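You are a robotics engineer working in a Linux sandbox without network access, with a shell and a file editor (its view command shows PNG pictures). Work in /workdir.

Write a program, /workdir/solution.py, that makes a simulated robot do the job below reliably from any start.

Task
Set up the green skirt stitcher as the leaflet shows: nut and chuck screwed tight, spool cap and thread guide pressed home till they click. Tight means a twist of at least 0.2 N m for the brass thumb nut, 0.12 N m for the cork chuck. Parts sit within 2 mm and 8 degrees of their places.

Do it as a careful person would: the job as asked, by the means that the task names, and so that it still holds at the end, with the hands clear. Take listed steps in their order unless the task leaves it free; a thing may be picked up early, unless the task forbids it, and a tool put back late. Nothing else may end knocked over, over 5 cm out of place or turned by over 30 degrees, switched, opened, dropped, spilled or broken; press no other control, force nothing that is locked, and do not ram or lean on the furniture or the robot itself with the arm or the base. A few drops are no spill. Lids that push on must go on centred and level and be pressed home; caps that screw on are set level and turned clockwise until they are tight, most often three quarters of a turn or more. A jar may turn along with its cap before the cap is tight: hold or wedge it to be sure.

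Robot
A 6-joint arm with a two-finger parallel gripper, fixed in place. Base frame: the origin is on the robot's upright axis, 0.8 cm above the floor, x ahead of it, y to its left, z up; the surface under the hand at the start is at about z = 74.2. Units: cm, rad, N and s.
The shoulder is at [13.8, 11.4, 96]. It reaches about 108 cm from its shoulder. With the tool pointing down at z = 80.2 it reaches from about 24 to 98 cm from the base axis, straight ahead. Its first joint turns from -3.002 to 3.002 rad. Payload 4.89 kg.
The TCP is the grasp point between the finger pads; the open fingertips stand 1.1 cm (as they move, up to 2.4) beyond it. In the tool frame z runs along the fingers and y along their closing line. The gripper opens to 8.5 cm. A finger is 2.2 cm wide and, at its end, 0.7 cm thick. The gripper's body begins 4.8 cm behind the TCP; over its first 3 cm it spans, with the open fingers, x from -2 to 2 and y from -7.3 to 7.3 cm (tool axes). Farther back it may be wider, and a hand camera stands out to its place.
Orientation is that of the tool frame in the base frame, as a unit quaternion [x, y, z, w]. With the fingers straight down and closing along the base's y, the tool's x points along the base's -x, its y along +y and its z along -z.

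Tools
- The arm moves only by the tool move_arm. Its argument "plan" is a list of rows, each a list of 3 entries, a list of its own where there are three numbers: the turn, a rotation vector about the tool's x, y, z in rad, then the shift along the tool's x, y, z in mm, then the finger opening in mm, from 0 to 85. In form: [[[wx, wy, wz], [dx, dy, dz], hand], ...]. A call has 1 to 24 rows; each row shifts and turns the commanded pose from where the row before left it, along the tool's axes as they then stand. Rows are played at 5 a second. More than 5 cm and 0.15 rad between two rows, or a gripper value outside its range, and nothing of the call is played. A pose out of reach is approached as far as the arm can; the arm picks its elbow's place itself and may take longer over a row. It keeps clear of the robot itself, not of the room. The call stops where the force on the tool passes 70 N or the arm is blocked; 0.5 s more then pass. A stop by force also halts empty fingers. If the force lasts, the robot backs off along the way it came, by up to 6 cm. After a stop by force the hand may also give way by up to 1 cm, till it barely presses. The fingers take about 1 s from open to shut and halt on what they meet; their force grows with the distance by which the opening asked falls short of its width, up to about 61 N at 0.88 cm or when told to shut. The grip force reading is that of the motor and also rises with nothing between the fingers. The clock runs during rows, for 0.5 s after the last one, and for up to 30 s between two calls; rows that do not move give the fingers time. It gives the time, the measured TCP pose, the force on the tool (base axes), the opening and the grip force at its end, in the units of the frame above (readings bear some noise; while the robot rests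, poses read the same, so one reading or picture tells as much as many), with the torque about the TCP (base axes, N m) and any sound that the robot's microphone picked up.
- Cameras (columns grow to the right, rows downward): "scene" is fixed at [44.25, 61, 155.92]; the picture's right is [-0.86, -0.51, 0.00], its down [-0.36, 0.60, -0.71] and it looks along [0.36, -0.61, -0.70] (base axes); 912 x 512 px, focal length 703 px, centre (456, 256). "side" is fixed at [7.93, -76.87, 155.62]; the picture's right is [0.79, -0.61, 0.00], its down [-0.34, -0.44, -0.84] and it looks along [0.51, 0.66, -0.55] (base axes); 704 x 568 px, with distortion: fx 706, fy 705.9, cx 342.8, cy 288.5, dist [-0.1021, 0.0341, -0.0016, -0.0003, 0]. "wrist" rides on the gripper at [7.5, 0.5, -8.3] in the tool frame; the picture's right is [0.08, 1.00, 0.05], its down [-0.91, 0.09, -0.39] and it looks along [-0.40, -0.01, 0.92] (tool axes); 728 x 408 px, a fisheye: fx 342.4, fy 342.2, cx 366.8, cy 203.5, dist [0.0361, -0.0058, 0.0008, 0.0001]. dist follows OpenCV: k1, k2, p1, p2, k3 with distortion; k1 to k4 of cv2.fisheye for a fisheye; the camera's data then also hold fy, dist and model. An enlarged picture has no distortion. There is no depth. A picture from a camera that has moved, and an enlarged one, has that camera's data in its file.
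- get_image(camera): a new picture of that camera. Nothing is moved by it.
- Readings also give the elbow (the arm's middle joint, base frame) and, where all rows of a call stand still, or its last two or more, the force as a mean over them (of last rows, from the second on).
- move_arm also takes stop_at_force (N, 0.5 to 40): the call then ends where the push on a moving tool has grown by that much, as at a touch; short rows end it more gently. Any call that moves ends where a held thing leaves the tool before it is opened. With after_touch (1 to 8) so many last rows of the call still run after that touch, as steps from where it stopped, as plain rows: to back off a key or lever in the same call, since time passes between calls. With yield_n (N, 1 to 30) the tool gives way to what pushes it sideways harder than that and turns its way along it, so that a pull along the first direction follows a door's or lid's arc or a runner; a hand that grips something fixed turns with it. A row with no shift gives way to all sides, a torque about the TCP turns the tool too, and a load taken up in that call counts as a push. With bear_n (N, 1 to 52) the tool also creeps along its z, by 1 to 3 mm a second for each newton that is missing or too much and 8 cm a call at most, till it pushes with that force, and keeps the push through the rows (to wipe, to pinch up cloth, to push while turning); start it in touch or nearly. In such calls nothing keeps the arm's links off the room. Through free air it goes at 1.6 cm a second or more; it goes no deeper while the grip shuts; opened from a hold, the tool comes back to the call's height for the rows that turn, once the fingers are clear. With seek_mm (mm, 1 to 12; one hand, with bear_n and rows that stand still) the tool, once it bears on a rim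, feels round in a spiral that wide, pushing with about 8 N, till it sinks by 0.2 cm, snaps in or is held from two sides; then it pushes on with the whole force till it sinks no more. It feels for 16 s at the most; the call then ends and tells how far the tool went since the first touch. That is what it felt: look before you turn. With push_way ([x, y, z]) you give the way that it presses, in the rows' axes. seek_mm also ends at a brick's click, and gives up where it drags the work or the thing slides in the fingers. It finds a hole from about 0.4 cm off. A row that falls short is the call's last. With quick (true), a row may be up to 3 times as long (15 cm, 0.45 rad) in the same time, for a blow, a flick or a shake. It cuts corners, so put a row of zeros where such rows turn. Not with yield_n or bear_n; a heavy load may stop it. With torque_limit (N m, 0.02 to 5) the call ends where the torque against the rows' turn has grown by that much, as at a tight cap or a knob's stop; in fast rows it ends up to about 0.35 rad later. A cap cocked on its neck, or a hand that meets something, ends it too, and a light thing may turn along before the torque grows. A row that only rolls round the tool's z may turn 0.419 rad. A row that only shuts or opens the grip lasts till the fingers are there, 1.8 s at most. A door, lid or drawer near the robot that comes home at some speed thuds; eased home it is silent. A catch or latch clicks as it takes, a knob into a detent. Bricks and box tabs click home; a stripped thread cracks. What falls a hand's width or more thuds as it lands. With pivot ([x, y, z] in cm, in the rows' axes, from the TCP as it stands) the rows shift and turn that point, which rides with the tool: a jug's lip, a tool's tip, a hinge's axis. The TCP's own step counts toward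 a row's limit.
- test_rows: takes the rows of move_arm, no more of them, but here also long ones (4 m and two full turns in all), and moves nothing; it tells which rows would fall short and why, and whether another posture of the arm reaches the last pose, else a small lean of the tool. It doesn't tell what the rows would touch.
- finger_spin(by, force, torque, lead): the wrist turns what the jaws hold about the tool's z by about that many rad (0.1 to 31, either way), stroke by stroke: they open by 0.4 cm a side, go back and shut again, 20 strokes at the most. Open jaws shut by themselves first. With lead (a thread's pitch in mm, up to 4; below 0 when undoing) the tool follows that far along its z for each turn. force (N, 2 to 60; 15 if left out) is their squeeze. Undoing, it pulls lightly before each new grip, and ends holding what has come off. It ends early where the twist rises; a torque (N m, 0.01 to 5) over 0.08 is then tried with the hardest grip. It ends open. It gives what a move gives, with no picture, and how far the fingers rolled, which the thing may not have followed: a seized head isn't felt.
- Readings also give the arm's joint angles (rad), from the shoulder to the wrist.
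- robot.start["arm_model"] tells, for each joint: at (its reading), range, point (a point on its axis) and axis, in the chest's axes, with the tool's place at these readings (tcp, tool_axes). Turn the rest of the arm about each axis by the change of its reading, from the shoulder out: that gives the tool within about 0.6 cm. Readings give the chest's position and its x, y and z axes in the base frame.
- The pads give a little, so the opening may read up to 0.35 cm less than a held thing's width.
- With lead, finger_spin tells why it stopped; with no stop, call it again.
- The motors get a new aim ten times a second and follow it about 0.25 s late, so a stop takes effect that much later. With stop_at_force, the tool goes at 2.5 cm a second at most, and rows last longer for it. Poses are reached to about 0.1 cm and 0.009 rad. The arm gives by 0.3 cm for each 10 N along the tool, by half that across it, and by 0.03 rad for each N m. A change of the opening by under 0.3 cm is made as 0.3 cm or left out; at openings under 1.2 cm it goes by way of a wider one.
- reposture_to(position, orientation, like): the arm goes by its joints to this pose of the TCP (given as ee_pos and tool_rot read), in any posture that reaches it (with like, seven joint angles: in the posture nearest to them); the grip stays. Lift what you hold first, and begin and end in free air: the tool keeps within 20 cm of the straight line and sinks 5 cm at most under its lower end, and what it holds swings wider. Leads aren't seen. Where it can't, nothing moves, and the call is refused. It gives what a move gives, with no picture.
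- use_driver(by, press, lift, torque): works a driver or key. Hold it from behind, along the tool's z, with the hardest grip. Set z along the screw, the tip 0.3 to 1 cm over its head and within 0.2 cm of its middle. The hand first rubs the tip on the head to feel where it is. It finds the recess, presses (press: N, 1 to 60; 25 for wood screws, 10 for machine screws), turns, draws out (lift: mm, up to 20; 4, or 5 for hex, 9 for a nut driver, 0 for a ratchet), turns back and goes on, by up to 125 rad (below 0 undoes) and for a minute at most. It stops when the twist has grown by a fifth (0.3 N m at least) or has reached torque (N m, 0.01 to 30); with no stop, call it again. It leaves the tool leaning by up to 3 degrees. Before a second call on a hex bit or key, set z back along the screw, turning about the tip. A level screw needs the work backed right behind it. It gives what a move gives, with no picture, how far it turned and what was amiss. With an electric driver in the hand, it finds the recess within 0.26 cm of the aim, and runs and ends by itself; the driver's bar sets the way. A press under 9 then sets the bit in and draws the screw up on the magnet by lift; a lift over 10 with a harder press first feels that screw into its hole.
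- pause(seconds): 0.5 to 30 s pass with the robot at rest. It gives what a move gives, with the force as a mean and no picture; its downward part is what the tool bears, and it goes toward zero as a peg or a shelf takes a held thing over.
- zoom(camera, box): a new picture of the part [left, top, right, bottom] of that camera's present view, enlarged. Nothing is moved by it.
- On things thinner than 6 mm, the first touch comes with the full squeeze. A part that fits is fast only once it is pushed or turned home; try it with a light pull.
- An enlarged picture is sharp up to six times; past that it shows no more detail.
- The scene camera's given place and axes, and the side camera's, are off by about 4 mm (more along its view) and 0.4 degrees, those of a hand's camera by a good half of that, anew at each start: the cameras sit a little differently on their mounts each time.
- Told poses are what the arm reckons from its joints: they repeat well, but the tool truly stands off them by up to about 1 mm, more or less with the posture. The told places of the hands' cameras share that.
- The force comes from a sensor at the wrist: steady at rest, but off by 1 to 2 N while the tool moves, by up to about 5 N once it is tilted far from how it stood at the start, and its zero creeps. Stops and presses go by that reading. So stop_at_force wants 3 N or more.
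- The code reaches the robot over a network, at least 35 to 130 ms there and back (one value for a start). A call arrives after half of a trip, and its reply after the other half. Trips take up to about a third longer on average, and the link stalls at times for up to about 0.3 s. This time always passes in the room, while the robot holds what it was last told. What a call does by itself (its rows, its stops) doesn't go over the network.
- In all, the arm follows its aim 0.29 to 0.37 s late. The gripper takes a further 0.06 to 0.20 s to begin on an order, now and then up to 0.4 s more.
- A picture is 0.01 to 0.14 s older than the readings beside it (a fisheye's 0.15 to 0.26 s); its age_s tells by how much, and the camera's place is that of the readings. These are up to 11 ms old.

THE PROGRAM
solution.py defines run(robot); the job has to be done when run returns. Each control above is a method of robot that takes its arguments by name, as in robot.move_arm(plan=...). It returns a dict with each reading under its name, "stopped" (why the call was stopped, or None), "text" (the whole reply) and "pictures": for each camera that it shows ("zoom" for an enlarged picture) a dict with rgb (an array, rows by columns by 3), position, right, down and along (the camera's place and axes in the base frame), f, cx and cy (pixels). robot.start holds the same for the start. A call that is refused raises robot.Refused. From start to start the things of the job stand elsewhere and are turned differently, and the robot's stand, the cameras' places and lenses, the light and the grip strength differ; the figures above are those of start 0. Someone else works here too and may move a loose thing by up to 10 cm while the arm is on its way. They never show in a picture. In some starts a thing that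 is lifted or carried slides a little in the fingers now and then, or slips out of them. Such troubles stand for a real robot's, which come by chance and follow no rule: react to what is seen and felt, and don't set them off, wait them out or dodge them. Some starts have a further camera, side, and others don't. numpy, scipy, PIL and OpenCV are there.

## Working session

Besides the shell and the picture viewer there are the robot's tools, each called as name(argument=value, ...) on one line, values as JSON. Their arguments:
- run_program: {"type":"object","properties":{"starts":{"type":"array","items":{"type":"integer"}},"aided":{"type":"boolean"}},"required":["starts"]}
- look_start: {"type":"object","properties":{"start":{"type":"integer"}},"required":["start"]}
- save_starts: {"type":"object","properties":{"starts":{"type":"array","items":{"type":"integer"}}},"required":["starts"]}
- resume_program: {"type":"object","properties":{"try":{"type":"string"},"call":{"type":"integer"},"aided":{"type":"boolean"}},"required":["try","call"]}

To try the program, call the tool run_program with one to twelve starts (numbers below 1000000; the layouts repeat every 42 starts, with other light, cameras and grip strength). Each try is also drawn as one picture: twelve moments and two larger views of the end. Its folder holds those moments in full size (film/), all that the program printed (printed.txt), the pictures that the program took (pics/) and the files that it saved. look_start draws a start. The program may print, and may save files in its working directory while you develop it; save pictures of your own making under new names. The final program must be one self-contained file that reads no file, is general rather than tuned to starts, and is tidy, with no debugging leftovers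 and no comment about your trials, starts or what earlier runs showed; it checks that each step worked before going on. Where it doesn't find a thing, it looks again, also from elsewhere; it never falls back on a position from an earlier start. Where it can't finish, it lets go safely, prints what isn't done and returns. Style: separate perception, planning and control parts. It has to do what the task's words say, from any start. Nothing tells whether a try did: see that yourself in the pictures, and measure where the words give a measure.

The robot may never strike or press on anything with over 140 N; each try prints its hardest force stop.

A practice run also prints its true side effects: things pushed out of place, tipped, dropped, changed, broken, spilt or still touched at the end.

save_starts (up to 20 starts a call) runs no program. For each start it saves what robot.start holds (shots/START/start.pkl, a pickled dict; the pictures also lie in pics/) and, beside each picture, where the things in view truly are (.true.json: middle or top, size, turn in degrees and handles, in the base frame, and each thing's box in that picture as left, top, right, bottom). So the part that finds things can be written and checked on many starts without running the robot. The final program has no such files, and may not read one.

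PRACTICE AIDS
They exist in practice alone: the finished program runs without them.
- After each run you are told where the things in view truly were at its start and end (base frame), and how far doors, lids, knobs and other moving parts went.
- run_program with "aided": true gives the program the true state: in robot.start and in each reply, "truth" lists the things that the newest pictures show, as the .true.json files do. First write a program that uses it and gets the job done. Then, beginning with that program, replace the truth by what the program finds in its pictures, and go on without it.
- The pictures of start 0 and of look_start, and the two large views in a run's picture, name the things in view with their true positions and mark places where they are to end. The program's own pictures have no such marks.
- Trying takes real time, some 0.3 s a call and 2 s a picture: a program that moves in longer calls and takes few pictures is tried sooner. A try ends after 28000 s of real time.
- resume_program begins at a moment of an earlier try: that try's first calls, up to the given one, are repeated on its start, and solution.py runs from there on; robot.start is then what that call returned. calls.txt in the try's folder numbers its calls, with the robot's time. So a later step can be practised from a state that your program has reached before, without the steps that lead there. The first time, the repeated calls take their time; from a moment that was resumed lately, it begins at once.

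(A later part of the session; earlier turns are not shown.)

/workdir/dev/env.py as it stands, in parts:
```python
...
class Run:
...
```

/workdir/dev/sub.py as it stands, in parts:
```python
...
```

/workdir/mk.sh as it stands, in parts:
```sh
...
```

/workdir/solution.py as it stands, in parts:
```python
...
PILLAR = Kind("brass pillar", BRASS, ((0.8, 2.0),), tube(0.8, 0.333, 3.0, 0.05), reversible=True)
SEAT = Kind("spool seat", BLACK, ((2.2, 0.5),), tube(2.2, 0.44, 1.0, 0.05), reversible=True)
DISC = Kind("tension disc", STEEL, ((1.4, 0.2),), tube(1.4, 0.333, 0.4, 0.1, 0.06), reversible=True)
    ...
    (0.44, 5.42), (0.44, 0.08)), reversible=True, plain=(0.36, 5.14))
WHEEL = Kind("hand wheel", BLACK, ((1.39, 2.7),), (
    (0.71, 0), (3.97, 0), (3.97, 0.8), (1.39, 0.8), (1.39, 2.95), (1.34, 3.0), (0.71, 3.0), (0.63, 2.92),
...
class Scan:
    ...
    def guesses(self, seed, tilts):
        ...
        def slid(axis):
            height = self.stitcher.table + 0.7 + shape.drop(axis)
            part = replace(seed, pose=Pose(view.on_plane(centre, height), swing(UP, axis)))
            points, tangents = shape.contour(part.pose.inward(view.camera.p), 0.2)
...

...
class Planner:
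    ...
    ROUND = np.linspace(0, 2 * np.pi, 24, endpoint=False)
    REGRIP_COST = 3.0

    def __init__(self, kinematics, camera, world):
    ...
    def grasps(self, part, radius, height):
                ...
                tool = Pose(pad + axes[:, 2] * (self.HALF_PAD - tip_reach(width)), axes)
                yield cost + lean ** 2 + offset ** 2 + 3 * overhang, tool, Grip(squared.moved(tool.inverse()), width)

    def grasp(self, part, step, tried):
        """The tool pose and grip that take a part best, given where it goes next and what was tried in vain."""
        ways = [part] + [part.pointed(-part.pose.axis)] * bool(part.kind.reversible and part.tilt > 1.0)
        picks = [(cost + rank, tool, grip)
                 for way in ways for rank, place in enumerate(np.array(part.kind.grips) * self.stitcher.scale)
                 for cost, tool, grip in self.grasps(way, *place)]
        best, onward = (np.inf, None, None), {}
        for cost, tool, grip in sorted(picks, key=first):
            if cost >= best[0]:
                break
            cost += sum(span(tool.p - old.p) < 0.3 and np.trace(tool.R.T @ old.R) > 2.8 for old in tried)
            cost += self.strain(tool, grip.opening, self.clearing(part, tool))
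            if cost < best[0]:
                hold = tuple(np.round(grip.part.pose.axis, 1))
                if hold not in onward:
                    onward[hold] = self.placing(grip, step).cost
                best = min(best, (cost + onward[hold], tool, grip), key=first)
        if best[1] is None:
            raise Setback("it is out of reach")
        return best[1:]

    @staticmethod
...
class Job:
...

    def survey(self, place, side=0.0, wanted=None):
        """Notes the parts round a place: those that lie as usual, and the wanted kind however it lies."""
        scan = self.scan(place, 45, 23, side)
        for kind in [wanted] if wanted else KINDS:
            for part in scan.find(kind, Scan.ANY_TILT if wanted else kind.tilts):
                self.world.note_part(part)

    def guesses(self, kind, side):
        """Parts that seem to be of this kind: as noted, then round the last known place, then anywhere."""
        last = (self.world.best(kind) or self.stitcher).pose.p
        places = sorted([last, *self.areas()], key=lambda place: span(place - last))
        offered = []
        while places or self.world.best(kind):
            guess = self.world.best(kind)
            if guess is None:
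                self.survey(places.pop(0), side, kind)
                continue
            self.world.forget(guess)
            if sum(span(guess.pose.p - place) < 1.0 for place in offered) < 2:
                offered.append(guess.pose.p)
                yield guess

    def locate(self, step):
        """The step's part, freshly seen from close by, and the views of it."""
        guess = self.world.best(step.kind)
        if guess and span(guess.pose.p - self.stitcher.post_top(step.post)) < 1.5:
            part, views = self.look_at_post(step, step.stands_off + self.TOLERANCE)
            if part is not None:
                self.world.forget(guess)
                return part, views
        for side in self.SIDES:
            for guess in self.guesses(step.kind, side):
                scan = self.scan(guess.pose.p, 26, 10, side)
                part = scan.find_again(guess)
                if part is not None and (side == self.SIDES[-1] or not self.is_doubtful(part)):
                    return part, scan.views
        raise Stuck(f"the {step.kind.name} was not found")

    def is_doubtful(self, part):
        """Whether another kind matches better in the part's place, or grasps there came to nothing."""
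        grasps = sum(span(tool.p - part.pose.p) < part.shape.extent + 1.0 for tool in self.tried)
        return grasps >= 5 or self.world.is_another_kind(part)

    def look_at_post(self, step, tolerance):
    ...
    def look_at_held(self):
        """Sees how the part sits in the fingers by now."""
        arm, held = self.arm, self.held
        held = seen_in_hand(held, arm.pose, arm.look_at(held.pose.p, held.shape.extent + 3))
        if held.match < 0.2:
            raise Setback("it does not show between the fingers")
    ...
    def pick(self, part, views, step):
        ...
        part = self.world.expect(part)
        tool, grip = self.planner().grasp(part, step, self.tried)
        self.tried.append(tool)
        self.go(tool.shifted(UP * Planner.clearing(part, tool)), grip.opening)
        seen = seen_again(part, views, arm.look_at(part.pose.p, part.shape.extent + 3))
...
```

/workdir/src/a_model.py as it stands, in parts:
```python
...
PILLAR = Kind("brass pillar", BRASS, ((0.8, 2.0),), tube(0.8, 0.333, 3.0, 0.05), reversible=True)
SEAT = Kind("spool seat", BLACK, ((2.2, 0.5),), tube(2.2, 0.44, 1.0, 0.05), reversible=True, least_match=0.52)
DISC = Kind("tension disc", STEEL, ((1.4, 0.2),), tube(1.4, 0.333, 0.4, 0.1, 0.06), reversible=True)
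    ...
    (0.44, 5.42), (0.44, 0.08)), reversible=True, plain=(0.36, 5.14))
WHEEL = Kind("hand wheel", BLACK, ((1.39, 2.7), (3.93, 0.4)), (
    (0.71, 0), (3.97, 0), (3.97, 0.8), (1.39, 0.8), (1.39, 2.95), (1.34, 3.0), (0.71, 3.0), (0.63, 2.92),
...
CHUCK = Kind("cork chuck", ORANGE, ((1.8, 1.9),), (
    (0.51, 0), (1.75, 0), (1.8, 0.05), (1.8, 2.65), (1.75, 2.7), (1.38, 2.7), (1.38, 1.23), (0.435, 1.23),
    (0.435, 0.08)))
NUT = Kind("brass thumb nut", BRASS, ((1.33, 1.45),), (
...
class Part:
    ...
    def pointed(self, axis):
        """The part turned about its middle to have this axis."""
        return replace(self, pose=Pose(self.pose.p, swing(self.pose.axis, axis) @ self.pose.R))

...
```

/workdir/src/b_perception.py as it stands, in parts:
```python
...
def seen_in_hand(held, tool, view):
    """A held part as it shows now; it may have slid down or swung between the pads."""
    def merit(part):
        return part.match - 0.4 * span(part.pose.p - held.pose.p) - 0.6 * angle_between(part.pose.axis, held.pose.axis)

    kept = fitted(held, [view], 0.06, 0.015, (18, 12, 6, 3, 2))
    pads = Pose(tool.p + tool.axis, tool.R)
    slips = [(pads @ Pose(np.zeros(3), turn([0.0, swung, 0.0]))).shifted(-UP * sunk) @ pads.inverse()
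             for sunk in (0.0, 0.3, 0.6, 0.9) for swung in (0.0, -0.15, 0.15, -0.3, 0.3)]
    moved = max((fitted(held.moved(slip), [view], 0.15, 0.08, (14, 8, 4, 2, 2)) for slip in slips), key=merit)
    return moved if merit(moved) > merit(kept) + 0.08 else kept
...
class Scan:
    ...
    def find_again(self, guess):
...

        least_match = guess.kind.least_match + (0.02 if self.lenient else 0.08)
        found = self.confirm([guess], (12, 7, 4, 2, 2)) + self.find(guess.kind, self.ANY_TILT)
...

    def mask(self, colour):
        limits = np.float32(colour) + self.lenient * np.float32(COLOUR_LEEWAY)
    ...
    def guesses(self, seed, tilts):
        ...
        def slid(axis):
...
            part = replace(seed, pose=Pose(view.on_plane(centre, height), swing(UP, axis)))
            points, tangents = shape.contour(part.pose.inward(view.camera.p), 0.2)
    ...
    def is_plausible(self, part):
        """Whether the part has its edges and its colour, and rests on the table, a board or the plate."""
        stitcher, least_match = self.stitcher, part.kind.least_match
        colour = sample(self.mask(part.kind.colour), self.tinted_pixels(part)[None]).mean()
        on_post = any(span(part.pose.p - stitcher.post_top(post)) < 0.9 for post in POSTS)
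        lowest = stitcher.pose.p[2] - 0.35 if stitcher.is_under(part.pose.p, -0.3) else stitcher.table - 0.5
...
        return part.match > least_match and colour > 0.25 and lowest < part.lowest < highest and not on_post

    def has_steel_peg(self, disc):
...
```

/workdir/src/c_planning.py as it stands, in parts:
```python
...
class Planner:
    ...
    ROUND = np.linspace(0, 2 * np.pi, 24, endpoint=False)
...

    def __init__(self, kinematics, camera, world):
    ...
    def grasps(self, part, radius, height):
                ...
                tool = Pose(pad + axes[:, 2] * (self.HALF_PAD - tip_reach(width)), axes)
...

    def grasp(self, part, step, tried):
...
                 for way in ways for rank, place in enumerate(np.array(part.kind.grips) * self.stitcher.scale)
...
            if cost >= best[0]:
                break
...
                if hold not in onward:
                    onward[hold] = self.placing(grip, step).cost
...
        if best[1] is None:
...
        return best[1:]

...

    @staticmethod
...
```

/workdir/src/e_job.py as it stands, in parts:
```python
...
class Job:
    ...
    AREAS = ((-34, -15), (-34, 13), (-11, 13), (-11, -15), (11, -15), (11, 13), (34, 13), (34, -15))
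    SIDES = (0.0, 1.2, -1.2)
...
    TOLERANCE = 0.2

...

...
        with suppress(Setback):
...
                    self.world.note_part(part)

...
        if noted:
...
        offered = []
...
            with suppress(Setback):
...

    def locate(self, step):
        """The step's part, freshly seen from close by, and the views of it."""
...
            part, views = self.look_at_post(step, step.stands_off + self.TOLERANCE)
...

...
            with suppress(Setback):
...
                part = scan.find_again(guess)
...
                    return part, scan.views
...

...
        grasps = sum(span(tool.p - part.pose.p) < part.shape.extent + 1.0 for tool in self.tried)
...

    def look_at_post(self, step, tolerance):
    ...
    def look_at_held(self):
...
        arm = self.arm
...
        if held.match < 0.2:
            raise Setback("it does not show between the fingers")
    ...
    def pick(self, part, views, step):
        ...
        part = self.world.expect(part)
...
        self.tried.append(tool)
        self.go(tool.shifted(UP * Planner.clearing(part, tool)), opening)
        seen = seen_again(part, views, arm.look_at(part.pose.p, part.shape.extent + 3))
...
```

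```bash
cd /workdir/dev && export OMP_NUM_THREADS=1 && cat > p.py <<'E'
from sub import sub
sub('src/a_model.py',[
('''tube(2.2, 0.44, 1.0, 0.05), reversible=True)''','''tube(2.2, 0.44, 1.0, 0.05), reversible=True, least_match=0.52)'''),
('''        return replace(self, pose=Pose(self.pose.p, swing(self.pose.axis, axis) @ self.pose.R))
''','''        return replace(self, pose=Pose(self.pose.p, swing(self.pose.axis, axis) @ self.pose.R))

    def flipped(self):
        return self.pointed(-self.pose.axis)
''')])
sub('src/b_perception.py',[
('''            height = self.stitcher.table + 0.7 + shape.drop(axis)
''','''            height = max(self.stitcher.table + 0.7 + shape.drop(axis), seed.pose.p[2] - shape.drop(-axis))
'''),
('''        least_match = guess.kind.least_match + (0.02 if self.lenient else 0.08)
        found = self.confirm([guess], (12, 7, 4, 2, 2)) + self.find(guess.kind, self.ANY_TILT)
        found = [levelled(part) for part in found if part.match > least_match]
        return max(found, key=lambda part: part.match - 0.01 * span(part.pose.p - guess.pose.p), default=None)
''','''        def merit(part):
            same_way = part.pose.axis[:2] @ guess.pose.axis[:2]
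            return part.match - 0.01 * span(part.pose.p - guess.pose.p) + 0.02 * same_way

        least_match = guess.kind.least_match + (0.02 if self.lenient else 0.08)
        found = self.confirm([guess], (12, 7, 4, 2, 2)) + self.find(guess.kind, self.ANY_TILT)
        return max((levelled(part) for part in found if part.match > least_match), key=merit, default=None)
'''),
('''        stitcher, least_match = self.stitcher, part.kind.least_match
        colour = sample(self.mask(part.kind.colour), self.tinted_pixels(part)[None]).mean()
        on_post = any(span(part.pose.p - stitcher.post_top(post)) < 0.9 for post in POSTS)
        lowest = stitcher.pose.p[2] - 0.35 if stitcher.is_under(part.pose.p, -0.3) else stitcher.table - 0.5
        highest = stitcher.pose.p[2] + 2.0 if stitcher.is_under(part.pose.p) else stitcher.table + 1.25
        if part.kind is DISC:
            highest, least_match = (stitcher.table + 2.5, least_match) if self.has_steel_peg(part) else (highest, 0.56)
        return part.match > least_match and colour > 0.25 and lowest < part.lowest < highest and not on_post
''','''        stitcher, least_match = self.stitcher, part.kind.least_match
        colour = sample(self.mask(part.kind.colour), self.tinted_pixels(part)[None]).mean()
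        on_post = any(span(part.pose.p - stitcher.post_top(post)) < 0.9 for post in POSTS)
        lowest = stitcher.pose.p[2] - 0.35 if stitcher.is_under(part.pose.p, -0.3) else stitcher.table - 0.5
        highest = stitcher.pose.p[2] + 2.2 if stitcher.is_under(part.pose.p) else stitcher.table + 1.25
        if part.kind is DISC and self.has_steel_peg(part):
            highest = max(highest, stitcher.table + 2.5)
        elif part.kind is DISC:
            edge_on = abs(unit(part.pose.p - self.views[0].camera.p) @ part.pose.axis) < 0.35
            least_match = 0.7 if edge_on else 0.55
        return part.match > least_match and colour > 0.25 and lowest < part.lowest < highest and not on_post
''')])
sub('src/c_planning.py',[
('''                yield cost + lean ** 2 + offset ** 2 + 3 * overhang, tool, Grip(squared.moved(tool.inverse()), width)
''','''                awkward = lean ** 2 + offset ** 2 + 3 * overhang + 40 * max(overhang - 0.25, 0.0)
                yield cost + awkward, tool, Grip(squared.moved(tool.inverse()), width)
'''),
('''        """The tool pose and grip that take a part best, given where it goes next and what was tried in vain."""
        ways = [part] + [part.pointed(-part.pose.axis)] * bool(part.kind.reversible and part.tilt > 1.0)
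        picks = [(cost + rank, tool, grip)
                 for way in ways for rank, place in enumerate(np.array(part.kind.grips) * self.stitcher.scale)
                 for cost, tool, grip in self.grasps(way, *place)]
        best, onward = (np.inf, None, None), {}
        for cost, tool, grip in sorted(picks, key=first):
            if cost >= best[0]:
                break
            cost += sum(span(tool.p - old.p) < 0.3 and np.trace(tool.R.T @ old.R) > 2.8 for old in tried)
            cost += self.strain(tool, grip.opening, self.clearing(part, tool))
            if cost < best[0]:
                hold = tuple(np.round(grip.part.pose.axis, 1))
                if hold not in onward:
                    onward[hold] = self.placing(grip, step).cost
                best = min(best, (cost + onward[hold], tool, grip), key=first)
        if best[1] is None:
            raise Setback("it is out of reach")
        return best[1:]
''','''        """The tool pose, opening and grip that take a part best, given its step and the poses tried in vain."""
        ways = [part, part.flipped()] if part.kind.reversible and part.tilt > 1.0 else [part]
        picks = [(cost + rank + 1.3 * narrower, tool, min(grip.opening - narrower, WIDE_OPEN), grip)
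                 for way in ways for rank, place in enumerate(np.array(part.kind.grips) * self.stitcher.scale)
                 for cost, tool, grip in self.grasps(way, *place) if grip.width < WIDE_OPEN - 0.15
                 for narrower in (0.0, 0.7)]
        best, onward = (self.HOPELESS, None), {}
        for cost, tool, opening, grip in sorted(picks, key=first):
            if cost >= best[0]:
                break
            cost += sum(span(tool.p - old.p) < 0.3 and np.abs(np.diag(tool.R.T @ old.R)).sum() > 2.8 for old in tried)
            cost += self.strain(tool, opening, self.clearing(part, tool))
            if cost < best[0] and not self.lands_on(part, tool, opening):
                hold = (grip.width, *np.round(grip.part.pose.axis, 1))
                if hold not in onward:
                    onward[hold] = self.placing(grip, step).cost
                best = min(best, (cost + onward[hold], tool, opening, grip), key=first)
        if best[1] is None:
            raise Setback("the fingers can't get at it")
        return best[1:]

    def lands_on(self, part, tool, opening):
        """Whether the fingers would come down on the part itself on their way to a grasp."""
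        fingers = tool.outward(self.hand(opening)[0][:, :3])
        return part.shape.contains(part.pose.inward(fingers + UP * np.arange(0.0, 6.0, 0.5)[:, None, None])).any()
'''),
('''    REGRIP_COST = 3.0
''','''    REGRIP_COST, HOPELESS = 3.0, 30.0
''')])
sub('src/a_model.py',[('''((1.39, 2.7),), (''','''((1.39, 2.7), (3.93, 0.4)), (''')])
sub('src/e_job.py',[
('''    def survey(self, place, side=0.0, wanted=None):
        """Notes the parts round a place: those that lie as usual, and the wanted kind however it lies."""
        scan = self.scan(place, 45, 23, side)
        for kind in [wanted] if wanted else KINDS:
            for part in scan.find(kind, Scan.ANY_TILT if wanted else kind.tilts):
                self.world.note_part(part)

    def guesses(self, kind, side):
        """Parts that seem to be of this kind: as noted, then round the last known place, then anywhere."""
        last = (self.world.best(kind) or self.stitcher).pose.p
        places = sorted([last, *self.areas()], key=lambda place: span(place - last))
        offered = []
        while places or self.world.best(kind):
            guess = self.world.best(kind)
            if guess is None:
                self.survey(places.pop(0), side, kind)
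                continue
            self.world.forget(guess)
            if sum(span(guess.pose.p - place) < 1.0 for place in offered) < 2:
                offered.append(guess.pose.p)
                yield guess
''','''    def survey(self, place):
        """Notes the parts that lie as usual round a place."""
        with suppress(Setback):
            scan = self.scan(place, *self.FROM_AFAR, self.SIDES[0])
            for kind in KINDS:
                for part in scan.find(kind, kind.tilts):
                    self.world.note_part(part)

    def guesses(self, kind, noted):
        """Where a part may be and from which side to look: as noted, round that place, then farther off."""
        last = (noted or self.stitcher).pose.p
        looks = [(span(place - last) + 20 * rank, place, side)
                 for place in [last, *self.areas()] for rank, side in enumerate(self.SIDES)]
        if noted:
            yield noted, self.SIDES[0]
        offered = []
        for _, place, side in sorted(looks, key=first):
            with suppress(Setback):
                found = self.scan(place, *self.FROM_AFAR, side).find(kind, Scan.ANY_TILT)
                for guess in sorted(found, key=match_of, reverse=True):
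                    if not any(side == earlier and span(guess.pose.p - spot) < 2.0 for earlier, spot in offered):
                        offered.append((side, guess.pose.p))
                        yield guess, side
            if noted and place is last and side != self.SIDES[0]:
                yield noted, side
'''),
('''        guess = self.world.best(step.kind)
        if guess and span(guess.pose.p - self.stitcher.post_top(step.post)) < 1.5:
            part, views = self.look_at_post(step, step.stands_off + self.TOLERANCE)
            if part is not None:
                self.world.forget(guess)
                return part, views
        for side in self.SIDES:
            for guess in self.guesses(step.kind, side):
                scan = self.scan(guess.pose.p, 26, 10, side)
                part = scan.find_again(guess)
                if part is not None and (side == self.SIDES[-1] or not self.is_doubtful(part)):
                    return part, scan.views
        raise Stuck(f"the {step.kind.name} was not found")

    def is_doubtful(self, part):
        """Whether another kind matches better in the part's place, or grasps there came to nothing."""
        grasps = sum(span(tool.p - part.pose.p) < part.shape.extent + 1.0 for tool in self.tried)
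        return grasps >= 5 or self.world.is_another_kind(part)
''','''        noted = self.world.best(step.kind)
        part, views = None, []
        if noted and span(noted.pose.p - self.stitcher.post_top(step.post)) < 1.5:
            part, views = self.look_at_post(step, step.stands_off + self.TOLERANCE)
        self.world.forget(noted)
        return (part, views) if part else self.search(step.kind, noted)

    def search(self, kind, noted):
        """Takes a close look at each guess until one bears out."""
        for guess, side in self.guesses(kind, noted):
            with suppress(Setback):
                scan = self.scan(guess.pose.p, *self.FROM_NEAR, side)
                part = scan.find_again(guess)
                if part is not None and not self.is_doubtful(part, side):
                    return part, scan.views
        raise Stuck(f"no {kind.name} was found that could be taken")

    def is_doubtful(self, part, side):
        """Whether grasps in the part's place came to nothing or, with sides left to try, another kind is there."""
        grasps = sum(span(tool.p - part.pose.p) < part.shape.extent + 1.0 for tool in self.tried)
        return grasps >= 7 or (side != self.SIDES[-1] and self.world.is_another_kind(part))
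'''),
('''    SIDES = (0.0, 1.2, -1.2)
''','''    SIDES = (0.0, 1.2, -1.2)
    FROM_AFAR, FROM_NEAR = (45, 23), (26, 10)
'''),
('''        """Sees how the part sits in the fingers by now."""
        arm, held = self.arm, self.held
        held = seen_in_hand(held, arm.pose, arm.look_at(held.pose.p, held.shape.extent + 3))
''','''        """Sees how the part sits in the fingers by now, and which way round."""
        arm = self.arm
        view = arm.look_at(self.held.pose.p, self.held.shape.extent + 3)
        held = seen_in_hand(self.held, arm.pose, view)
        if not held.kind.reversible:
            flipped = seen_in_hand(self.held.flipped(), arm.pose, view)
            held = flipped if flipped.match > held.match + 0.08 else held
'''),
('''        tool, grip = self.planner().grasp(part, step, self.tried)''','''        tool, opening, grip = self.planner().grasp(part, step, self.tried)'''),
('''Planner.clearing(part, tool)), grip.opening)''','''Planner.clearing(part, tool)), opening)'''),
])
E
python p.py; sed -i 's/tool,grip=P.grasp(part,STEPS\[k\],\[\]); print(.chosen.,/tool,op,grip=P.grasp(part,STEPS[k],[]); print("chosen",op,/; s/^    for o in sorted.*//; s/^    print(.upright.);//' t19.py; cat >> t19.py <<'E'
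case(61,3,WHEEL,[82.09,10.5,76.33],[.3,-.58,-.75])
case(61,3,WHEEL,[82.66,9.44,75.76],[0,0.001,-1])
E
python t19.py
cat > t20.py <<'E'
from env import *
from collections import defaultdict
D=defaultdict(list)
for n,s in allruns()[int(sys.argv[1])::2]:
    f=rundir(s,n)+'/hand.pkl'
    if not os.path.exists(f): continue
    R=Run(n,s)
    for h in pickle.load(open(f,'rb')):
        k=KN[h['kind']]
        if k.reversible: continue
        held=Part(k,Shape(k.outline,R.st.scale),Pose(h['p'],h['R'])); v=R.view(h['pic']); t=R.tool(h['pic'])
        a,b=seen_in_hand(held,t,v),seen_in_hand(held.flipped(),t,v)
        D[k.name].append((round(float(b.match-a.match),2),round(float(a.match),2),s,h['pic']))
for k,v in D.items(): print(k,sorted(v)[::-1][:4],len(v))
E
(python t20.py 0 > o0.txt & python t20.py 1 > o1.txt; wait); cat o0.txt o1.txt
```

```text
chosen 3.706889849188457 [-0.4   0.58 -0.71] [-0.85  0.    2.11] 2.606889849188457 0.6076443426534375 2.7s
chosen 3.8386279436173196 [-0.54 -0.16 -0.83] [-1.05  0.    2.17] 2.7386279436173195 1.8489985647451517 1.9s
chosen 8.5 [-0.26  0.5  -0.83] [-1.04  0.    0.56] 7.68771987029719 0.47734538237367186 4.3s
chosen 8.5 [-0.25 -0.77 -0.58] [-0.88 -0.    0.92] 7.68771987029719 2.827827087288645 4.8s
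hand wheel [(-0.21, 0.54, 53, 55), (-0.22, 0.57, 7, 55), (-0.24, 0.58, 11, 59), (-0.26, 0.6, 1, 59)] 11
thread guide [(-0.19, 0.56, 53, 79), (-0.21, 0.45, 17, 91), (-0.28, 0.65, 1, 87), (-0.32, 0.6, 15, 79)] 16
cork chuck [(0.18, 0.57, 48, 413), (0.11, 0.57, 18, 92), (0.1, 0.57, 6, 92), (0.09, 0.56, 17, 104)] 10
brass thumb nut [(-0.38, 0.62, 1, 107), (-0.41, 0.67, 18, 99), (-0.42, 0.69, 6, 99), (-0.43, 0.68, 15, 99)] 9
spool cap [(-0.23, 0.65, 7, 106), (-0.27, 0.72, 53, 106), (-0.29, 0.69, 3, 110), (-0.3, 0.75, 9, 106)] 10
hand wheel [(-0.23, 0.58, 4, 61), (-0.24, 0.62, 18, 55), (-0.25, 0.6, 7, 55), (-0.25, 0.56, 10, 55)] 11
thread guide [(0.03, 0.09, 18, 83), (-0.05, 0.15, 16, 79), (-0.37, 0.65, 4, 85), (-0.38, 0.63, 42, 1282)] 10
cork chuck [(0.11, 0.59, 6, 92), (0.11, 0.54, 17, 96), (0.08, 0.57, 42, 1299), (0.08, 0.56, 56, 913)] 10
brass thumb nut [(-0.22, 0.58, 10, 99), (-0.36, 0.7, 2, 107), (-0.37, 0.62, 4, 105), (-0.42, 0.69, 7, 99)] 8
spool cap [(-0.27, 0.72, 42, 1310), (-0.27, 0.7, 42, 1309), (-0.27, 0.65, 12, 173), (-0.29, 0.67, 6, 106)] 10
```

```bash
cd /workdir/dev && export OMP_NUM_THREADS=1 && cat > p.py <<'E'
from env import *
ims=[]
for n,s,pic in ((22,48,413),(21,18,92),(20,6,92)):
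    R=Run(n,s); h=[h for h in pickle.load(open(rundir(s,n)+'/hand.pkl','rb')) if h['pic']==pic][0]; k=CHUCK
    held=Part(k,Shape(k.outline,R.st.scale),Pose(h['p'],h['R'])); v=R.view(h['pic']); t=R.tool(h['pic'])
    a,b=seen_in_hand(held,t,v),seen_in_hand(held.flipped(),t,v)
    ims+=[matchmap(v,a,400),matchmap(v,b,400)]
R=Run(22,48); ims+=[R.view(409).rgb,R.view(412).rgb]
show(ims,'a',4,330)
E
python p.py
```

```text
(no output)
```

View /workdir/v/a.png

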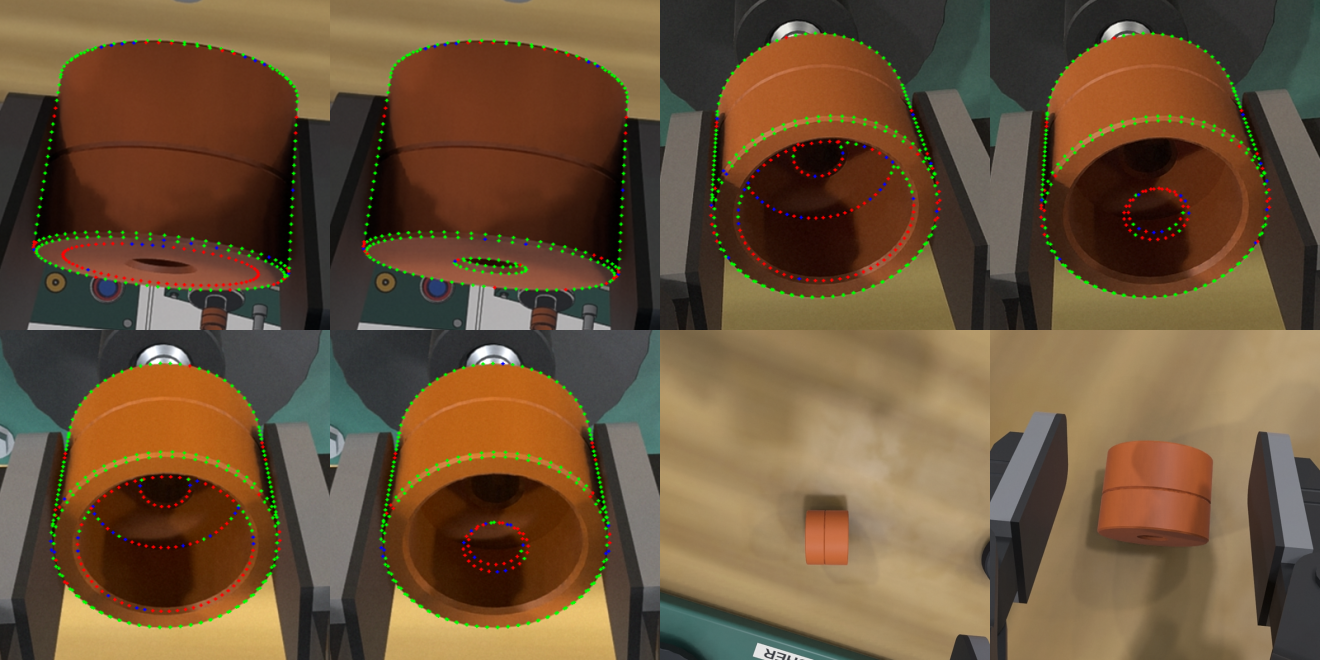

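```bash
cd /workdir/dev && export OMP_NUM_THREADS=1 && cat > p.py <<'E'
from env import *
C=[]
for n,s in allruns():
    f=rundir(s,n)+'/hand.pkl'
    if not os.path.exists(f): continue
    R=Run(n,s)
    for h in pickle.load(open(f,'rb')):
        if h['kind']!=CHUCK.name or (s,h['pic'])==(48,413): continue
        held=Part(CHUCK,Shape(CHUCK.outline,R.st.scale),Pose(h['p'],h['R'])); v=R.view(h['pic'])
        C.append((fitted(held,[v],.06,.015,(18,12,6,3,2)),v,R.st.scale))
def sc(r,z,half=None):
    out=[]
    for p,v,s in C:
        pts,tg=circle(r*s,(z-1.35)*s,60); eye=p.pose.inward(v.camera.p)
        if half: k=half*(unit(pts[:,:2])@unit(eye[:2]))>.5; pts,tg=pts[k],tg[k]
        px=v.project(p.pose.outward(pts)); nn=unit((v.project(p.pose.outward(pts+.01*tg))-px)[:,::-1]*[-1,1])
        o,st=edges_near(v,px,nn,4); out.append((st*np.exp(-.5*o**2)).max(1).mean())
    return np.mean(out)
def scan(name,rs,zs,half=None):
    S=np.array([[sc(r,z,half) for r in rs] for z in zs])
    from scipy.ndimage import maximum_filter
    print(name,[(round(rs[j],2),round(zs[i],2),round(S[i,j],2)) for i,j in np.argwhere((S==maximum_filter(S,3))&(S>.15))])
np.set_printoptions(legacy='1.25')
scan('rim',np.arange(1.26,1.52,.02),np.arange(2.54,2.76,.03))
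scan('seam',[1.8],np.arange(1.0,1.45,.02),1)
scan('floor',[1.34],np.arange(1.0,1.45,.02),-1)
scan('hole',np.arange(.38,.58,.02),np.arange(1.05,1.35,.03))
E
python p.py
```

```text
rim [(1.38, 2.63, 0.73), (1.46, 2.72, 0.65)]
seam [(1.8, 1.14, 0.8), (1.8, 1.26, 0.81)]
floor [(1.34, 1.24, 0.16), (1.34, 1.32, 0.56)]
hole [(0.42, 1.14, 0.47), (0.52, 1.2, 0.39), (0.52, 1.35, 0.18)]
```

```bash
cd /workdir/dev && export OMP_NUM_THREADS=1 && cat > p.py <<'E'
from env import *
np.set_printoptions(legacy='1.25',precision=2)
A=((0.51,0),(1.75,0),(1.8,0.05),(1.8,1.15),(1.75,1.2),(1.8,1.25),(1.8,2.65),(1.75,2.7),(1.46,2.7),(1.38,2.62),(1.38,1.26),(0.51,1.2),(0.435,1.12),(0.435,0.08))
B=A[:3]+A[6:]
Cc=A[:3]+A[6:11]+((.435,1.14),)+A[13:]
Dd=A[:11]+((.435,1.14),)+A[13:]
V=dict(old=CHUCK.outline,seam=A,noseam=B,nolead=Cc,seamnolead=Dd)
data=[]
for n,s in allruns():
    R=Run(n,s)
    for e in events(n,s):
        if e['kind'] is not CHUCK: continue
        if e['err'] is not None and np.abs(e['err']).max()>.5: continue
        ax=e['ax']
        if s==48 and 405<e['pic']<414: ax=-ax
        elif s==48 and e['pic']>=414: continue
        w=e['what']
        if w=='locate' and e['views']!=3: continue
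        vs=[R.view(e['pic']-k) for k in ((2,1,0) if w in('locate','note_part') else (0,))]
        data.append((w+('_lying' if abs(ax[2])<.5 else '_inv' if ax[2]<0 else ''),e['p'],ax,vs,R.st.scale))
for name,o in V.items():
    res={}
    for w,p,ax,vs,sc in data:
        part=Part(CHUCK,Shape(o,sc),Pose(p,swing(UP,unit(ax))))
        a,b=(fitted(x,vs,.1,.03,(6,3,2,2)).match for x in (part,part.flipped()))
        res.setdefault(w,[]).append((a,a-b))
    print(name,*['%s %.2f/%.2f d%.2f/%.2f |'%(w,np.min(r,0)[0],np.mean(r,0)[0],np.min(r,0)[1],np.mean(r,0)[1]) for w,r in res.items()])
E
python p.py
```

```text
bash:  6681 Killed                     python p.py
```

```bash
cd /workdir/dev && export OMP_NUM_THREADS=1 && python - <<'E'
s=open('p.py').read()
s=s.replace("data=[]\n","RES={k:{} for k in V}; seen=set()\n").replace("        vs=[R.view","        if (n,s,e['pic']) in seen or e['pic']>420: continue\n        seen.add((n,s,e['pic']))\n        vs=[R.view")
s=s[:s.index("        data.append")]+'''        w+='_lying' if abs(ax[2])<.5 else '_inv' if ax[2]<0 else ''
        for name,o in V.items():
            part=Part(CHUCK,Shape(o,R.st.scale),Pose(e['p'],swing(UP,unit(ax))))
            a,b=(fitted(x,vs,.1,.03,(6,3,2,2)).match for x in (part,part.flipped()))
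            RES[name].setdefault(w,[]).append((a,a-b))
for name,res in RES.items():
    print(name,*['%s %.2f/%.2f d%.2f/%.2f |'%(w,np.min(r,0)[0],np.mean(r,0)[0],np.min(r,0)[1],np.mean(r,0)[1]) for w,r in res.items()])
'''
open('p.py','w').write(s)
E
python p.py
```

```text
old note_part 0.45/0.76 d0.05/0.11 | seen_again 0.50/0.59 d-0.15/-0.06 | seen_in_hand 0.52/0.57 d-0.10/-0.08 | found_on_post 0.56/0.61 d-0.10/-0.06 | locate 0.57/0.65 d0.02/0.06 | locate_lying 0.53/0.59 d-0.14/-0.07 | seen_again_lying 0.61/0.71 d0.01/0.09 | seen_in_hand_inv 0.76/0.76 d0.18/0.18 |
seam note_part 0.41/0.65 d-0.00/0.06 | seen_again 0.72/0.76 d0.16/0.22 | seen_in_hand 0.69/0.74 d0.15/0.19 | found_on_post 0.68/0.74 d0.12/0.17 | locate 0.60/0.65 d0.07/0.13 | locate_lying 0.38/0.51 d-0.29/-0.05 | seen_again_lying 0.39/0.58 d-0.23/0.06 | seen_in_hand_inv 0.72/0.72 d0.31/0.31 |
noseam note_part 0.41/0.69 d-0.04/0.05 | seen_again 0.73/0.76 d0.06/0.11 | seen_in_hand 0.72/0.75 d0.06/0.10 | found_on_post 0.69/0.75 d0.04/0.08 | locate 0.60/0.68 d0.04/0.10 | locate_lying 0.48/0.57 d-0.19/-0.09 | seen_again_lying 0.61/0.71 d0.01/0.13 | seen_in_hand_inv 0.76/0.76 d0.24/0.24 |
nolead note_part 0.41/0.71 d-0.01/0.06 | seen_again 0.72/0.77 d0.06/0.11 | seen_in_hand 0.71/0.75 d0.07/0.10 | found_on_post 0.69/0.75 d0.03/0.08 | locate 0.61/0.68 d0.04/0.10 | locate_lying 0.48/0.57 d-0.19/-0.09 | seen_again_lying 0.61/0.71 d0.01/0.13 | seen_in_hand_inv 0.76/0.76 d0.24/0.24 |
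seamnolead note_part 0.42/0.67 d-0.00/0.08 | seen_again 0.71/0.76 d0.17/0.22 | seen_in_hand 0.69/0.75 d0.16/0.20 | found_on_post 0.67/0.74 d0.12/0.17 | locate 0.60/0.65 d0.08/0.13 | locate_lying 0.38/0.51 d-0.29/-0.05 | seen_again_lying 0.39/0.58 d-0.23/0.06 | seen_in_hand_inv 0.72/0.72 d0.31/0.31 |
```

```bash
cd /workdir/dev && export OMP_NUM_THREADS=1 && cat > p.py <<'E'
from sub import sub
sub('src/a_model.py',[('''    (0.51, 0), (1.75, 0), (1.8, 0.05), (1.8, 2.65), (1.75, 2.7), (1.38, 2.7), (1.38, 1.23), (0.435, 1.23),
    (0.435, 0.08)))''','''    (0.51, 0), (1.75, 0), (1.8, 0.05), (1.8, 1.15), (1.75, 1.2), (1.8, 1.25), (1.8, 2.65), (1.75, 2.7),
    (1.46, 2.7), (1.38, 2.62), (1.38, 1.26), (0.435, 1.14), (0.435, 0.08)))''')])
from env import *
np.set_printoptions(legacy='1.25',precision=2)
ims=[]
for n,s in allruns():
    R=Run(n,s)
    for e in events(n,s):
        if e['kind'] is CHUCK and e['what']=='locate' and e['views']==3 and e['ax'][2]<.9:
            sc=R.scan(e['pic']-2); p=sc.find_again(R.part(CHUCK,e['p']))
            print(s,e['pic'],e['ax'],e['m'],'->',p and (p.pose.axis,round(p.match,2),round(fitted(p.flipped(),sc.views,.3,.1,(6,3,2,2)).match,2)))
            if p: ims.append(matchmap(sc.views[0],p,300))
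show(ims,'a',5,260)
# discs on the wheel
for s,i,p in ((42,255,None),(42,252,None)):
    R=Run(22,s); sc=R.scan(i); print(s,i,[(q.pose.p,q.pose.axis,round(q.match,2),round(q.lowest-R.st.pose.p[2],2)) for q in sc.find(DISC,Scan.ANY_TILT)])
E
python p.py; grep -n "DROP\|> take\|< locate" /workdir/runs/022_start56/log.txt | sed -n 20,32p | cut -c1-150;  grep -n "DROP\|> take\|< locate" /workdir/runs/022_start42/log.txt | sed -n 28,42p | cut -c1-150
```

```text
48 407 [-0.4   0.92  0.  ] 0.67 -> (array([-0.4 ,  0.91,  0.  ]), 0.68, 0.38)
48 411 [ 0.51 -0.86 -0.  ] 0.64 -> (array([-0.51,  0.86,  0.  ]), 0.64, 0.45)
42 255 [(array([75.59, -1.33, 77.61]), array([-0.01, -0.  ,  1.  ]), 0.63, 1.61)]
42 252 [(array([75.63, -1.32, 77.47]), array([-0.  ,  0.01,  1.  ]), 0.66, 1.47)]
422: 700   < locate (<wheel [67.27 17.23 79.28] ax[ 0. -0.  1.] m0.61 ERR[-0.03  0.03 -0.02] tilt 0/0>, (View))
423: 700  > take tension disc
431: 715   < locate (<disc [57.96  4.25 77.44] ax[-0. -0.  1.] m0.71 ERR[-0.04  0.05  0.04] tilt 0/0>, (View, View, View))
448: 733   PRINT DROP
465: 761   < locate (<disc [59.1  -2.1  77.46] ax[0. 0. 1.] m0.70 ERR[-0.    0.    0.06] tilt 0/0>, (View, View, View))
494: 792   < locate (<disc [68.36 30.43 80.22] ax[-0.  0.  1.] m0.71 ERR[0.06 0.03 0.02] tilt 0/0>, (View))
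495: 792  > take thread spool
504: 808   < locate (<spool [63.74 46.81 78.16] ax[ 0. -0.  1.] m0.73 ERR[0.04 0.01 0.06] tilt 0/0>, (View, View, View))
520: 823   PRINT DROP
531: 840   < locate (<spool [68.64 43.75 77.93] ax[-0.45 -0.84  0.32] m0.66 ERR[ 0.04 -0.05 -0.07] tilt 71/72>, (View, View, View))
559: 882   < locate (<spool [68.94 37.28 80.71] ax[ 0. -0.  1.] m0.77 ERR[ 0.04 -0.02  0.01] tilt 0/0>, (View))
560: 882  > take tension disc
885:1891   < locate (<disc [60.26 14.79 77.66] ax[ 0.98 -0.08  0.19] m0.59 ERR[-4.04 -1.21 -1.14] tilt 79/0>, (View, View, View))
542:1036   PRINT DROP
568:1090   < locate (<spool [102.62  27.68  76.  ] ax[0.91 0.43 0.  ] m0.63 ERR[ 0.12 -0.02 -0.1 ] tilt 90/90>, (View, View, View))
596:1126   < locate (<spool [82.07 16.58 79.55] ax[-0.  0.  1.] m0.76 ERR[ 0.07 -0.02 -0.05] tilt 0/180>, (View))
597:1126  > take tension disc
730:1428   < locate (<disc [74.74 -9.48 75.29] ax[-0.13 -0.68  0.72] m0.72 ERR[0.04 0.02 0.09] tilt 44/44>, (View, View, View))
747:1444   PRINT DROP
958:1984   < locate (<disc [75.67 -1.21 77.05] ax[-0.06 -0.18  0.98] m0.47 ERR[ 0.07  0.09 -0.55] tilt 11/0>, (View, View, View))
3441:8673  > take thread guide
3471:8743   < locate (<guide [ 81.65 -21.65  75.77] ax[ 0.55 -0.83  0.08] m0.60 ERR[ 0.05 -0.05 -0.03] tilt 85/86>, (View, View, View))
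3488:8764   PRINT DROP
3499:8776   < locate (<guide [89.61 -8.35 74.81] ax[0.99 0.11 0.1 ] m0.65 ERR[ 0.11 -0.15 -0.19] tilt 85/86>, (View, View, View))
3530:8809   < locate (<guide [61.5  32.3  74.98] ax[0.96 0.29 0.08] m0.58 ERR[-0.    0.   -0.02] tilt 85/86>, (View, View, View))
3559:8842   < locate (<guide [81.38  3.75 79.03] ax[-0.01  0.    1.  ] m0.67 ERR[-0.02  0.05  0.03] tilt 0/0>, (View))
3584:8861  > take cork chuck
3592:8872   < locate (<chuck [67.52 17.1  75.47] ax[-0. -0.  1.] m0.64 ERR[ 0.02 -0.   -0.03] tilt 0/0>, (View, View, View))
```

View /workdir/v/a.png

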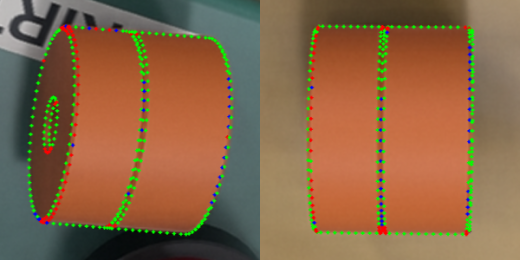

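```bash
cd /workdir && for f in $(grep -l "left the tool\|does not show between\|slipped" runs/0{15,16,17,18,19,20,21}_*/log.txt 2>/dev/null); do echo "## $f"; grep -B5 -A14 "PRINT.*\(left the tool\|does not show between\|slipped\)" $f | grep -v "\. pic\|move 1  " | cut -c1-150 | grep "move\|locate (\|PRINT" | sed -n '1,5p;$p'; done
```

```text
## runs/015_start19/log.txt
 632    . move 2  t 716.4 [68.41, 16.99, 84.99] F [0.3, -0.3, 0.6] Tz -0.01 w 2.52 0.1 j6 0.056   
 634    . move 10  t 719.1 [70.26, 16.94, 85.92] F [-0.2, -0.7, 0.5] Tz -0.02 w 0.0 57.8 j6 0.054 snap  stopped in row 10: the held thing left the too
 634   PRINT thread guide: a move ended early (stopped in row 10: the held thing left the tool; the commanded pose is now the measured one)
 635    . move 2  t 720.4 [70.27, 16.94, 85.93] F [-0.1, -0.8, 0.3] Tz -0.03 w 0.8 0.1 j6 0.054   
 638     . move 9  t 724.3 [64.32, -6.64, 92.51] F [0.7, -0.1, 0.4] Tz -0.01 w 8.52 0.1 j6 -0.003   
 638     . move 9  t 724.3 [64.32, -6.64, 92.51] F [0.7, -0.1, 0.4] Tz -0.01 w 8.52 0.1 j6 -0.003   
## runs/016_start5/log.txt
 198    . move 2  t 203.2 [89.84, 40.22, 76.72] F [0.5, -0.6, -0.6] Tz 0.01 w 2.84 53.5 j6 0.002   
 199    . move 3  t 204.7 [89.82, 40.22, 86.12] F [0.5, -0.8, -1.2] Tz 0.0 w 2.84 53.0 j6 0.002   
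 201    . move 13  t 207.2 [82.25, 28.25, 86.56] F [0.3, -0.5, -0.7] Tz 0.0 w 2.24 0.1 j6 -0.651 thud  stopped in row 10: the held thing left the tool
 201   PRINT bronze ring: a move ended early (stopped in row 10: the held thing left the tool; the commanded pose is now the measured one)
 202    . move 2  t 208.8 [82.24, 28.24, 86.56] F [0.4, -0.6, -0.5] Tz 0.0 w 3.32 0.1 j6 -0.653   
 214   . move 3  t 222.6 [85.84, 29.03, 80.21] F [0.5, 0.1, -0.3] Tz 0.01 w 3.96 0.2 j6 0.0   
## runs/020_start11/log.txt
 351    . move 2  t 212.2 [64.56, 23.4, 76.76] F [-0.6, 0.2, 0.0] Tz -0.01 w 2.94 25.5 j6 0.002   
 353    . move 3  t 213.5 [64.54, 23.4, 86.11] F [-0.4, 0.4, 0.0] Tz -0.02 w 2.51 0.1 j6 0.002   stopped in row 3: the held thing left the tool; the c
 353   PRINT bronze ring: a move ended early (stopped in row 3: the held thing left the tool; the commanded pose is now the measured one)
 353    . move 2  t 214.9 [64.55, 23.4, 86.16] F [-0.3, 0.0, 0.3] Tz -0.02 w 3.63 0.1 j6 0.002   
 354    . move 2  t 215.9 [64.52, 23.4, 89.14] F [-0.9, 0.4, 0.1] Tz -0.01 w 3.63 0.1 j6 0.002   
 368   . move 4  t 227.5 [64.29, 23.21, 80.12] F [-0.3, 0.5, 0.1] Tz 0.0 w 4.15 0.2 j6 -0.002   
## runs/020_start12/log.txt
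 716    . move 2  t 458.9 [65.71, 66.72, 81.57] F [0.9, -0.4, 0.4] Tz 0.01 w 3.48 38.1 j6 -0.007   
 718    . move 3  t 460.3 [65.7, 66.56, 91.71] F [1.2, 0.1, -0.1] Tz -0.01 w 3.48 38.5 j6 -0.009   
 720    . move 13  t 462.3 [65.95, 59.87, 92.35] F [0.6, -0.3, 0.6] Tz 0.0 w 2.92 0.1 j6 -0.073 thud, thud  stopped in row 7: the held thing left the 
 720   PRINT thread spool: a move ended early (stopped in row 7: the held thing left the tool; the commanded pose is now the measured one)
 721    . move 2  t 463.9 [65.96, 59.86, 92.37] F [0.6, -0.3, 0.8] Tz 0.0 w 4.0 0.1 j6 -0.073   
 736     . move 2  t 479.6 [59.75, 59.08, 110.87] F [0.6, 1.3, 0.3] Tz 0.0 w 8.53 0.1 j6 0.037   
```

```bash
cd /workdir && cat >> dev/drops.py <<'E'
_sc=Job.scan; _TS=[None]
def _scan(self,*a):
    if _TS[0] and _t.time()-_TS[0]>480: raise Stuck('TIME CAP')
    return _sc(self,*a)
Job.scan=_scan
_tk4=Job.take
def _tk5(self,step): _TS[0]=_t.time(); _tk4(self,step)
Job.take=_tk5
E
./mk.sh dev/trace.py dev/drops.py && cd /tmp && python -c "import sys; sys.path.insert(0,'/workdir'); import solution"
```

```text
(no output)
```

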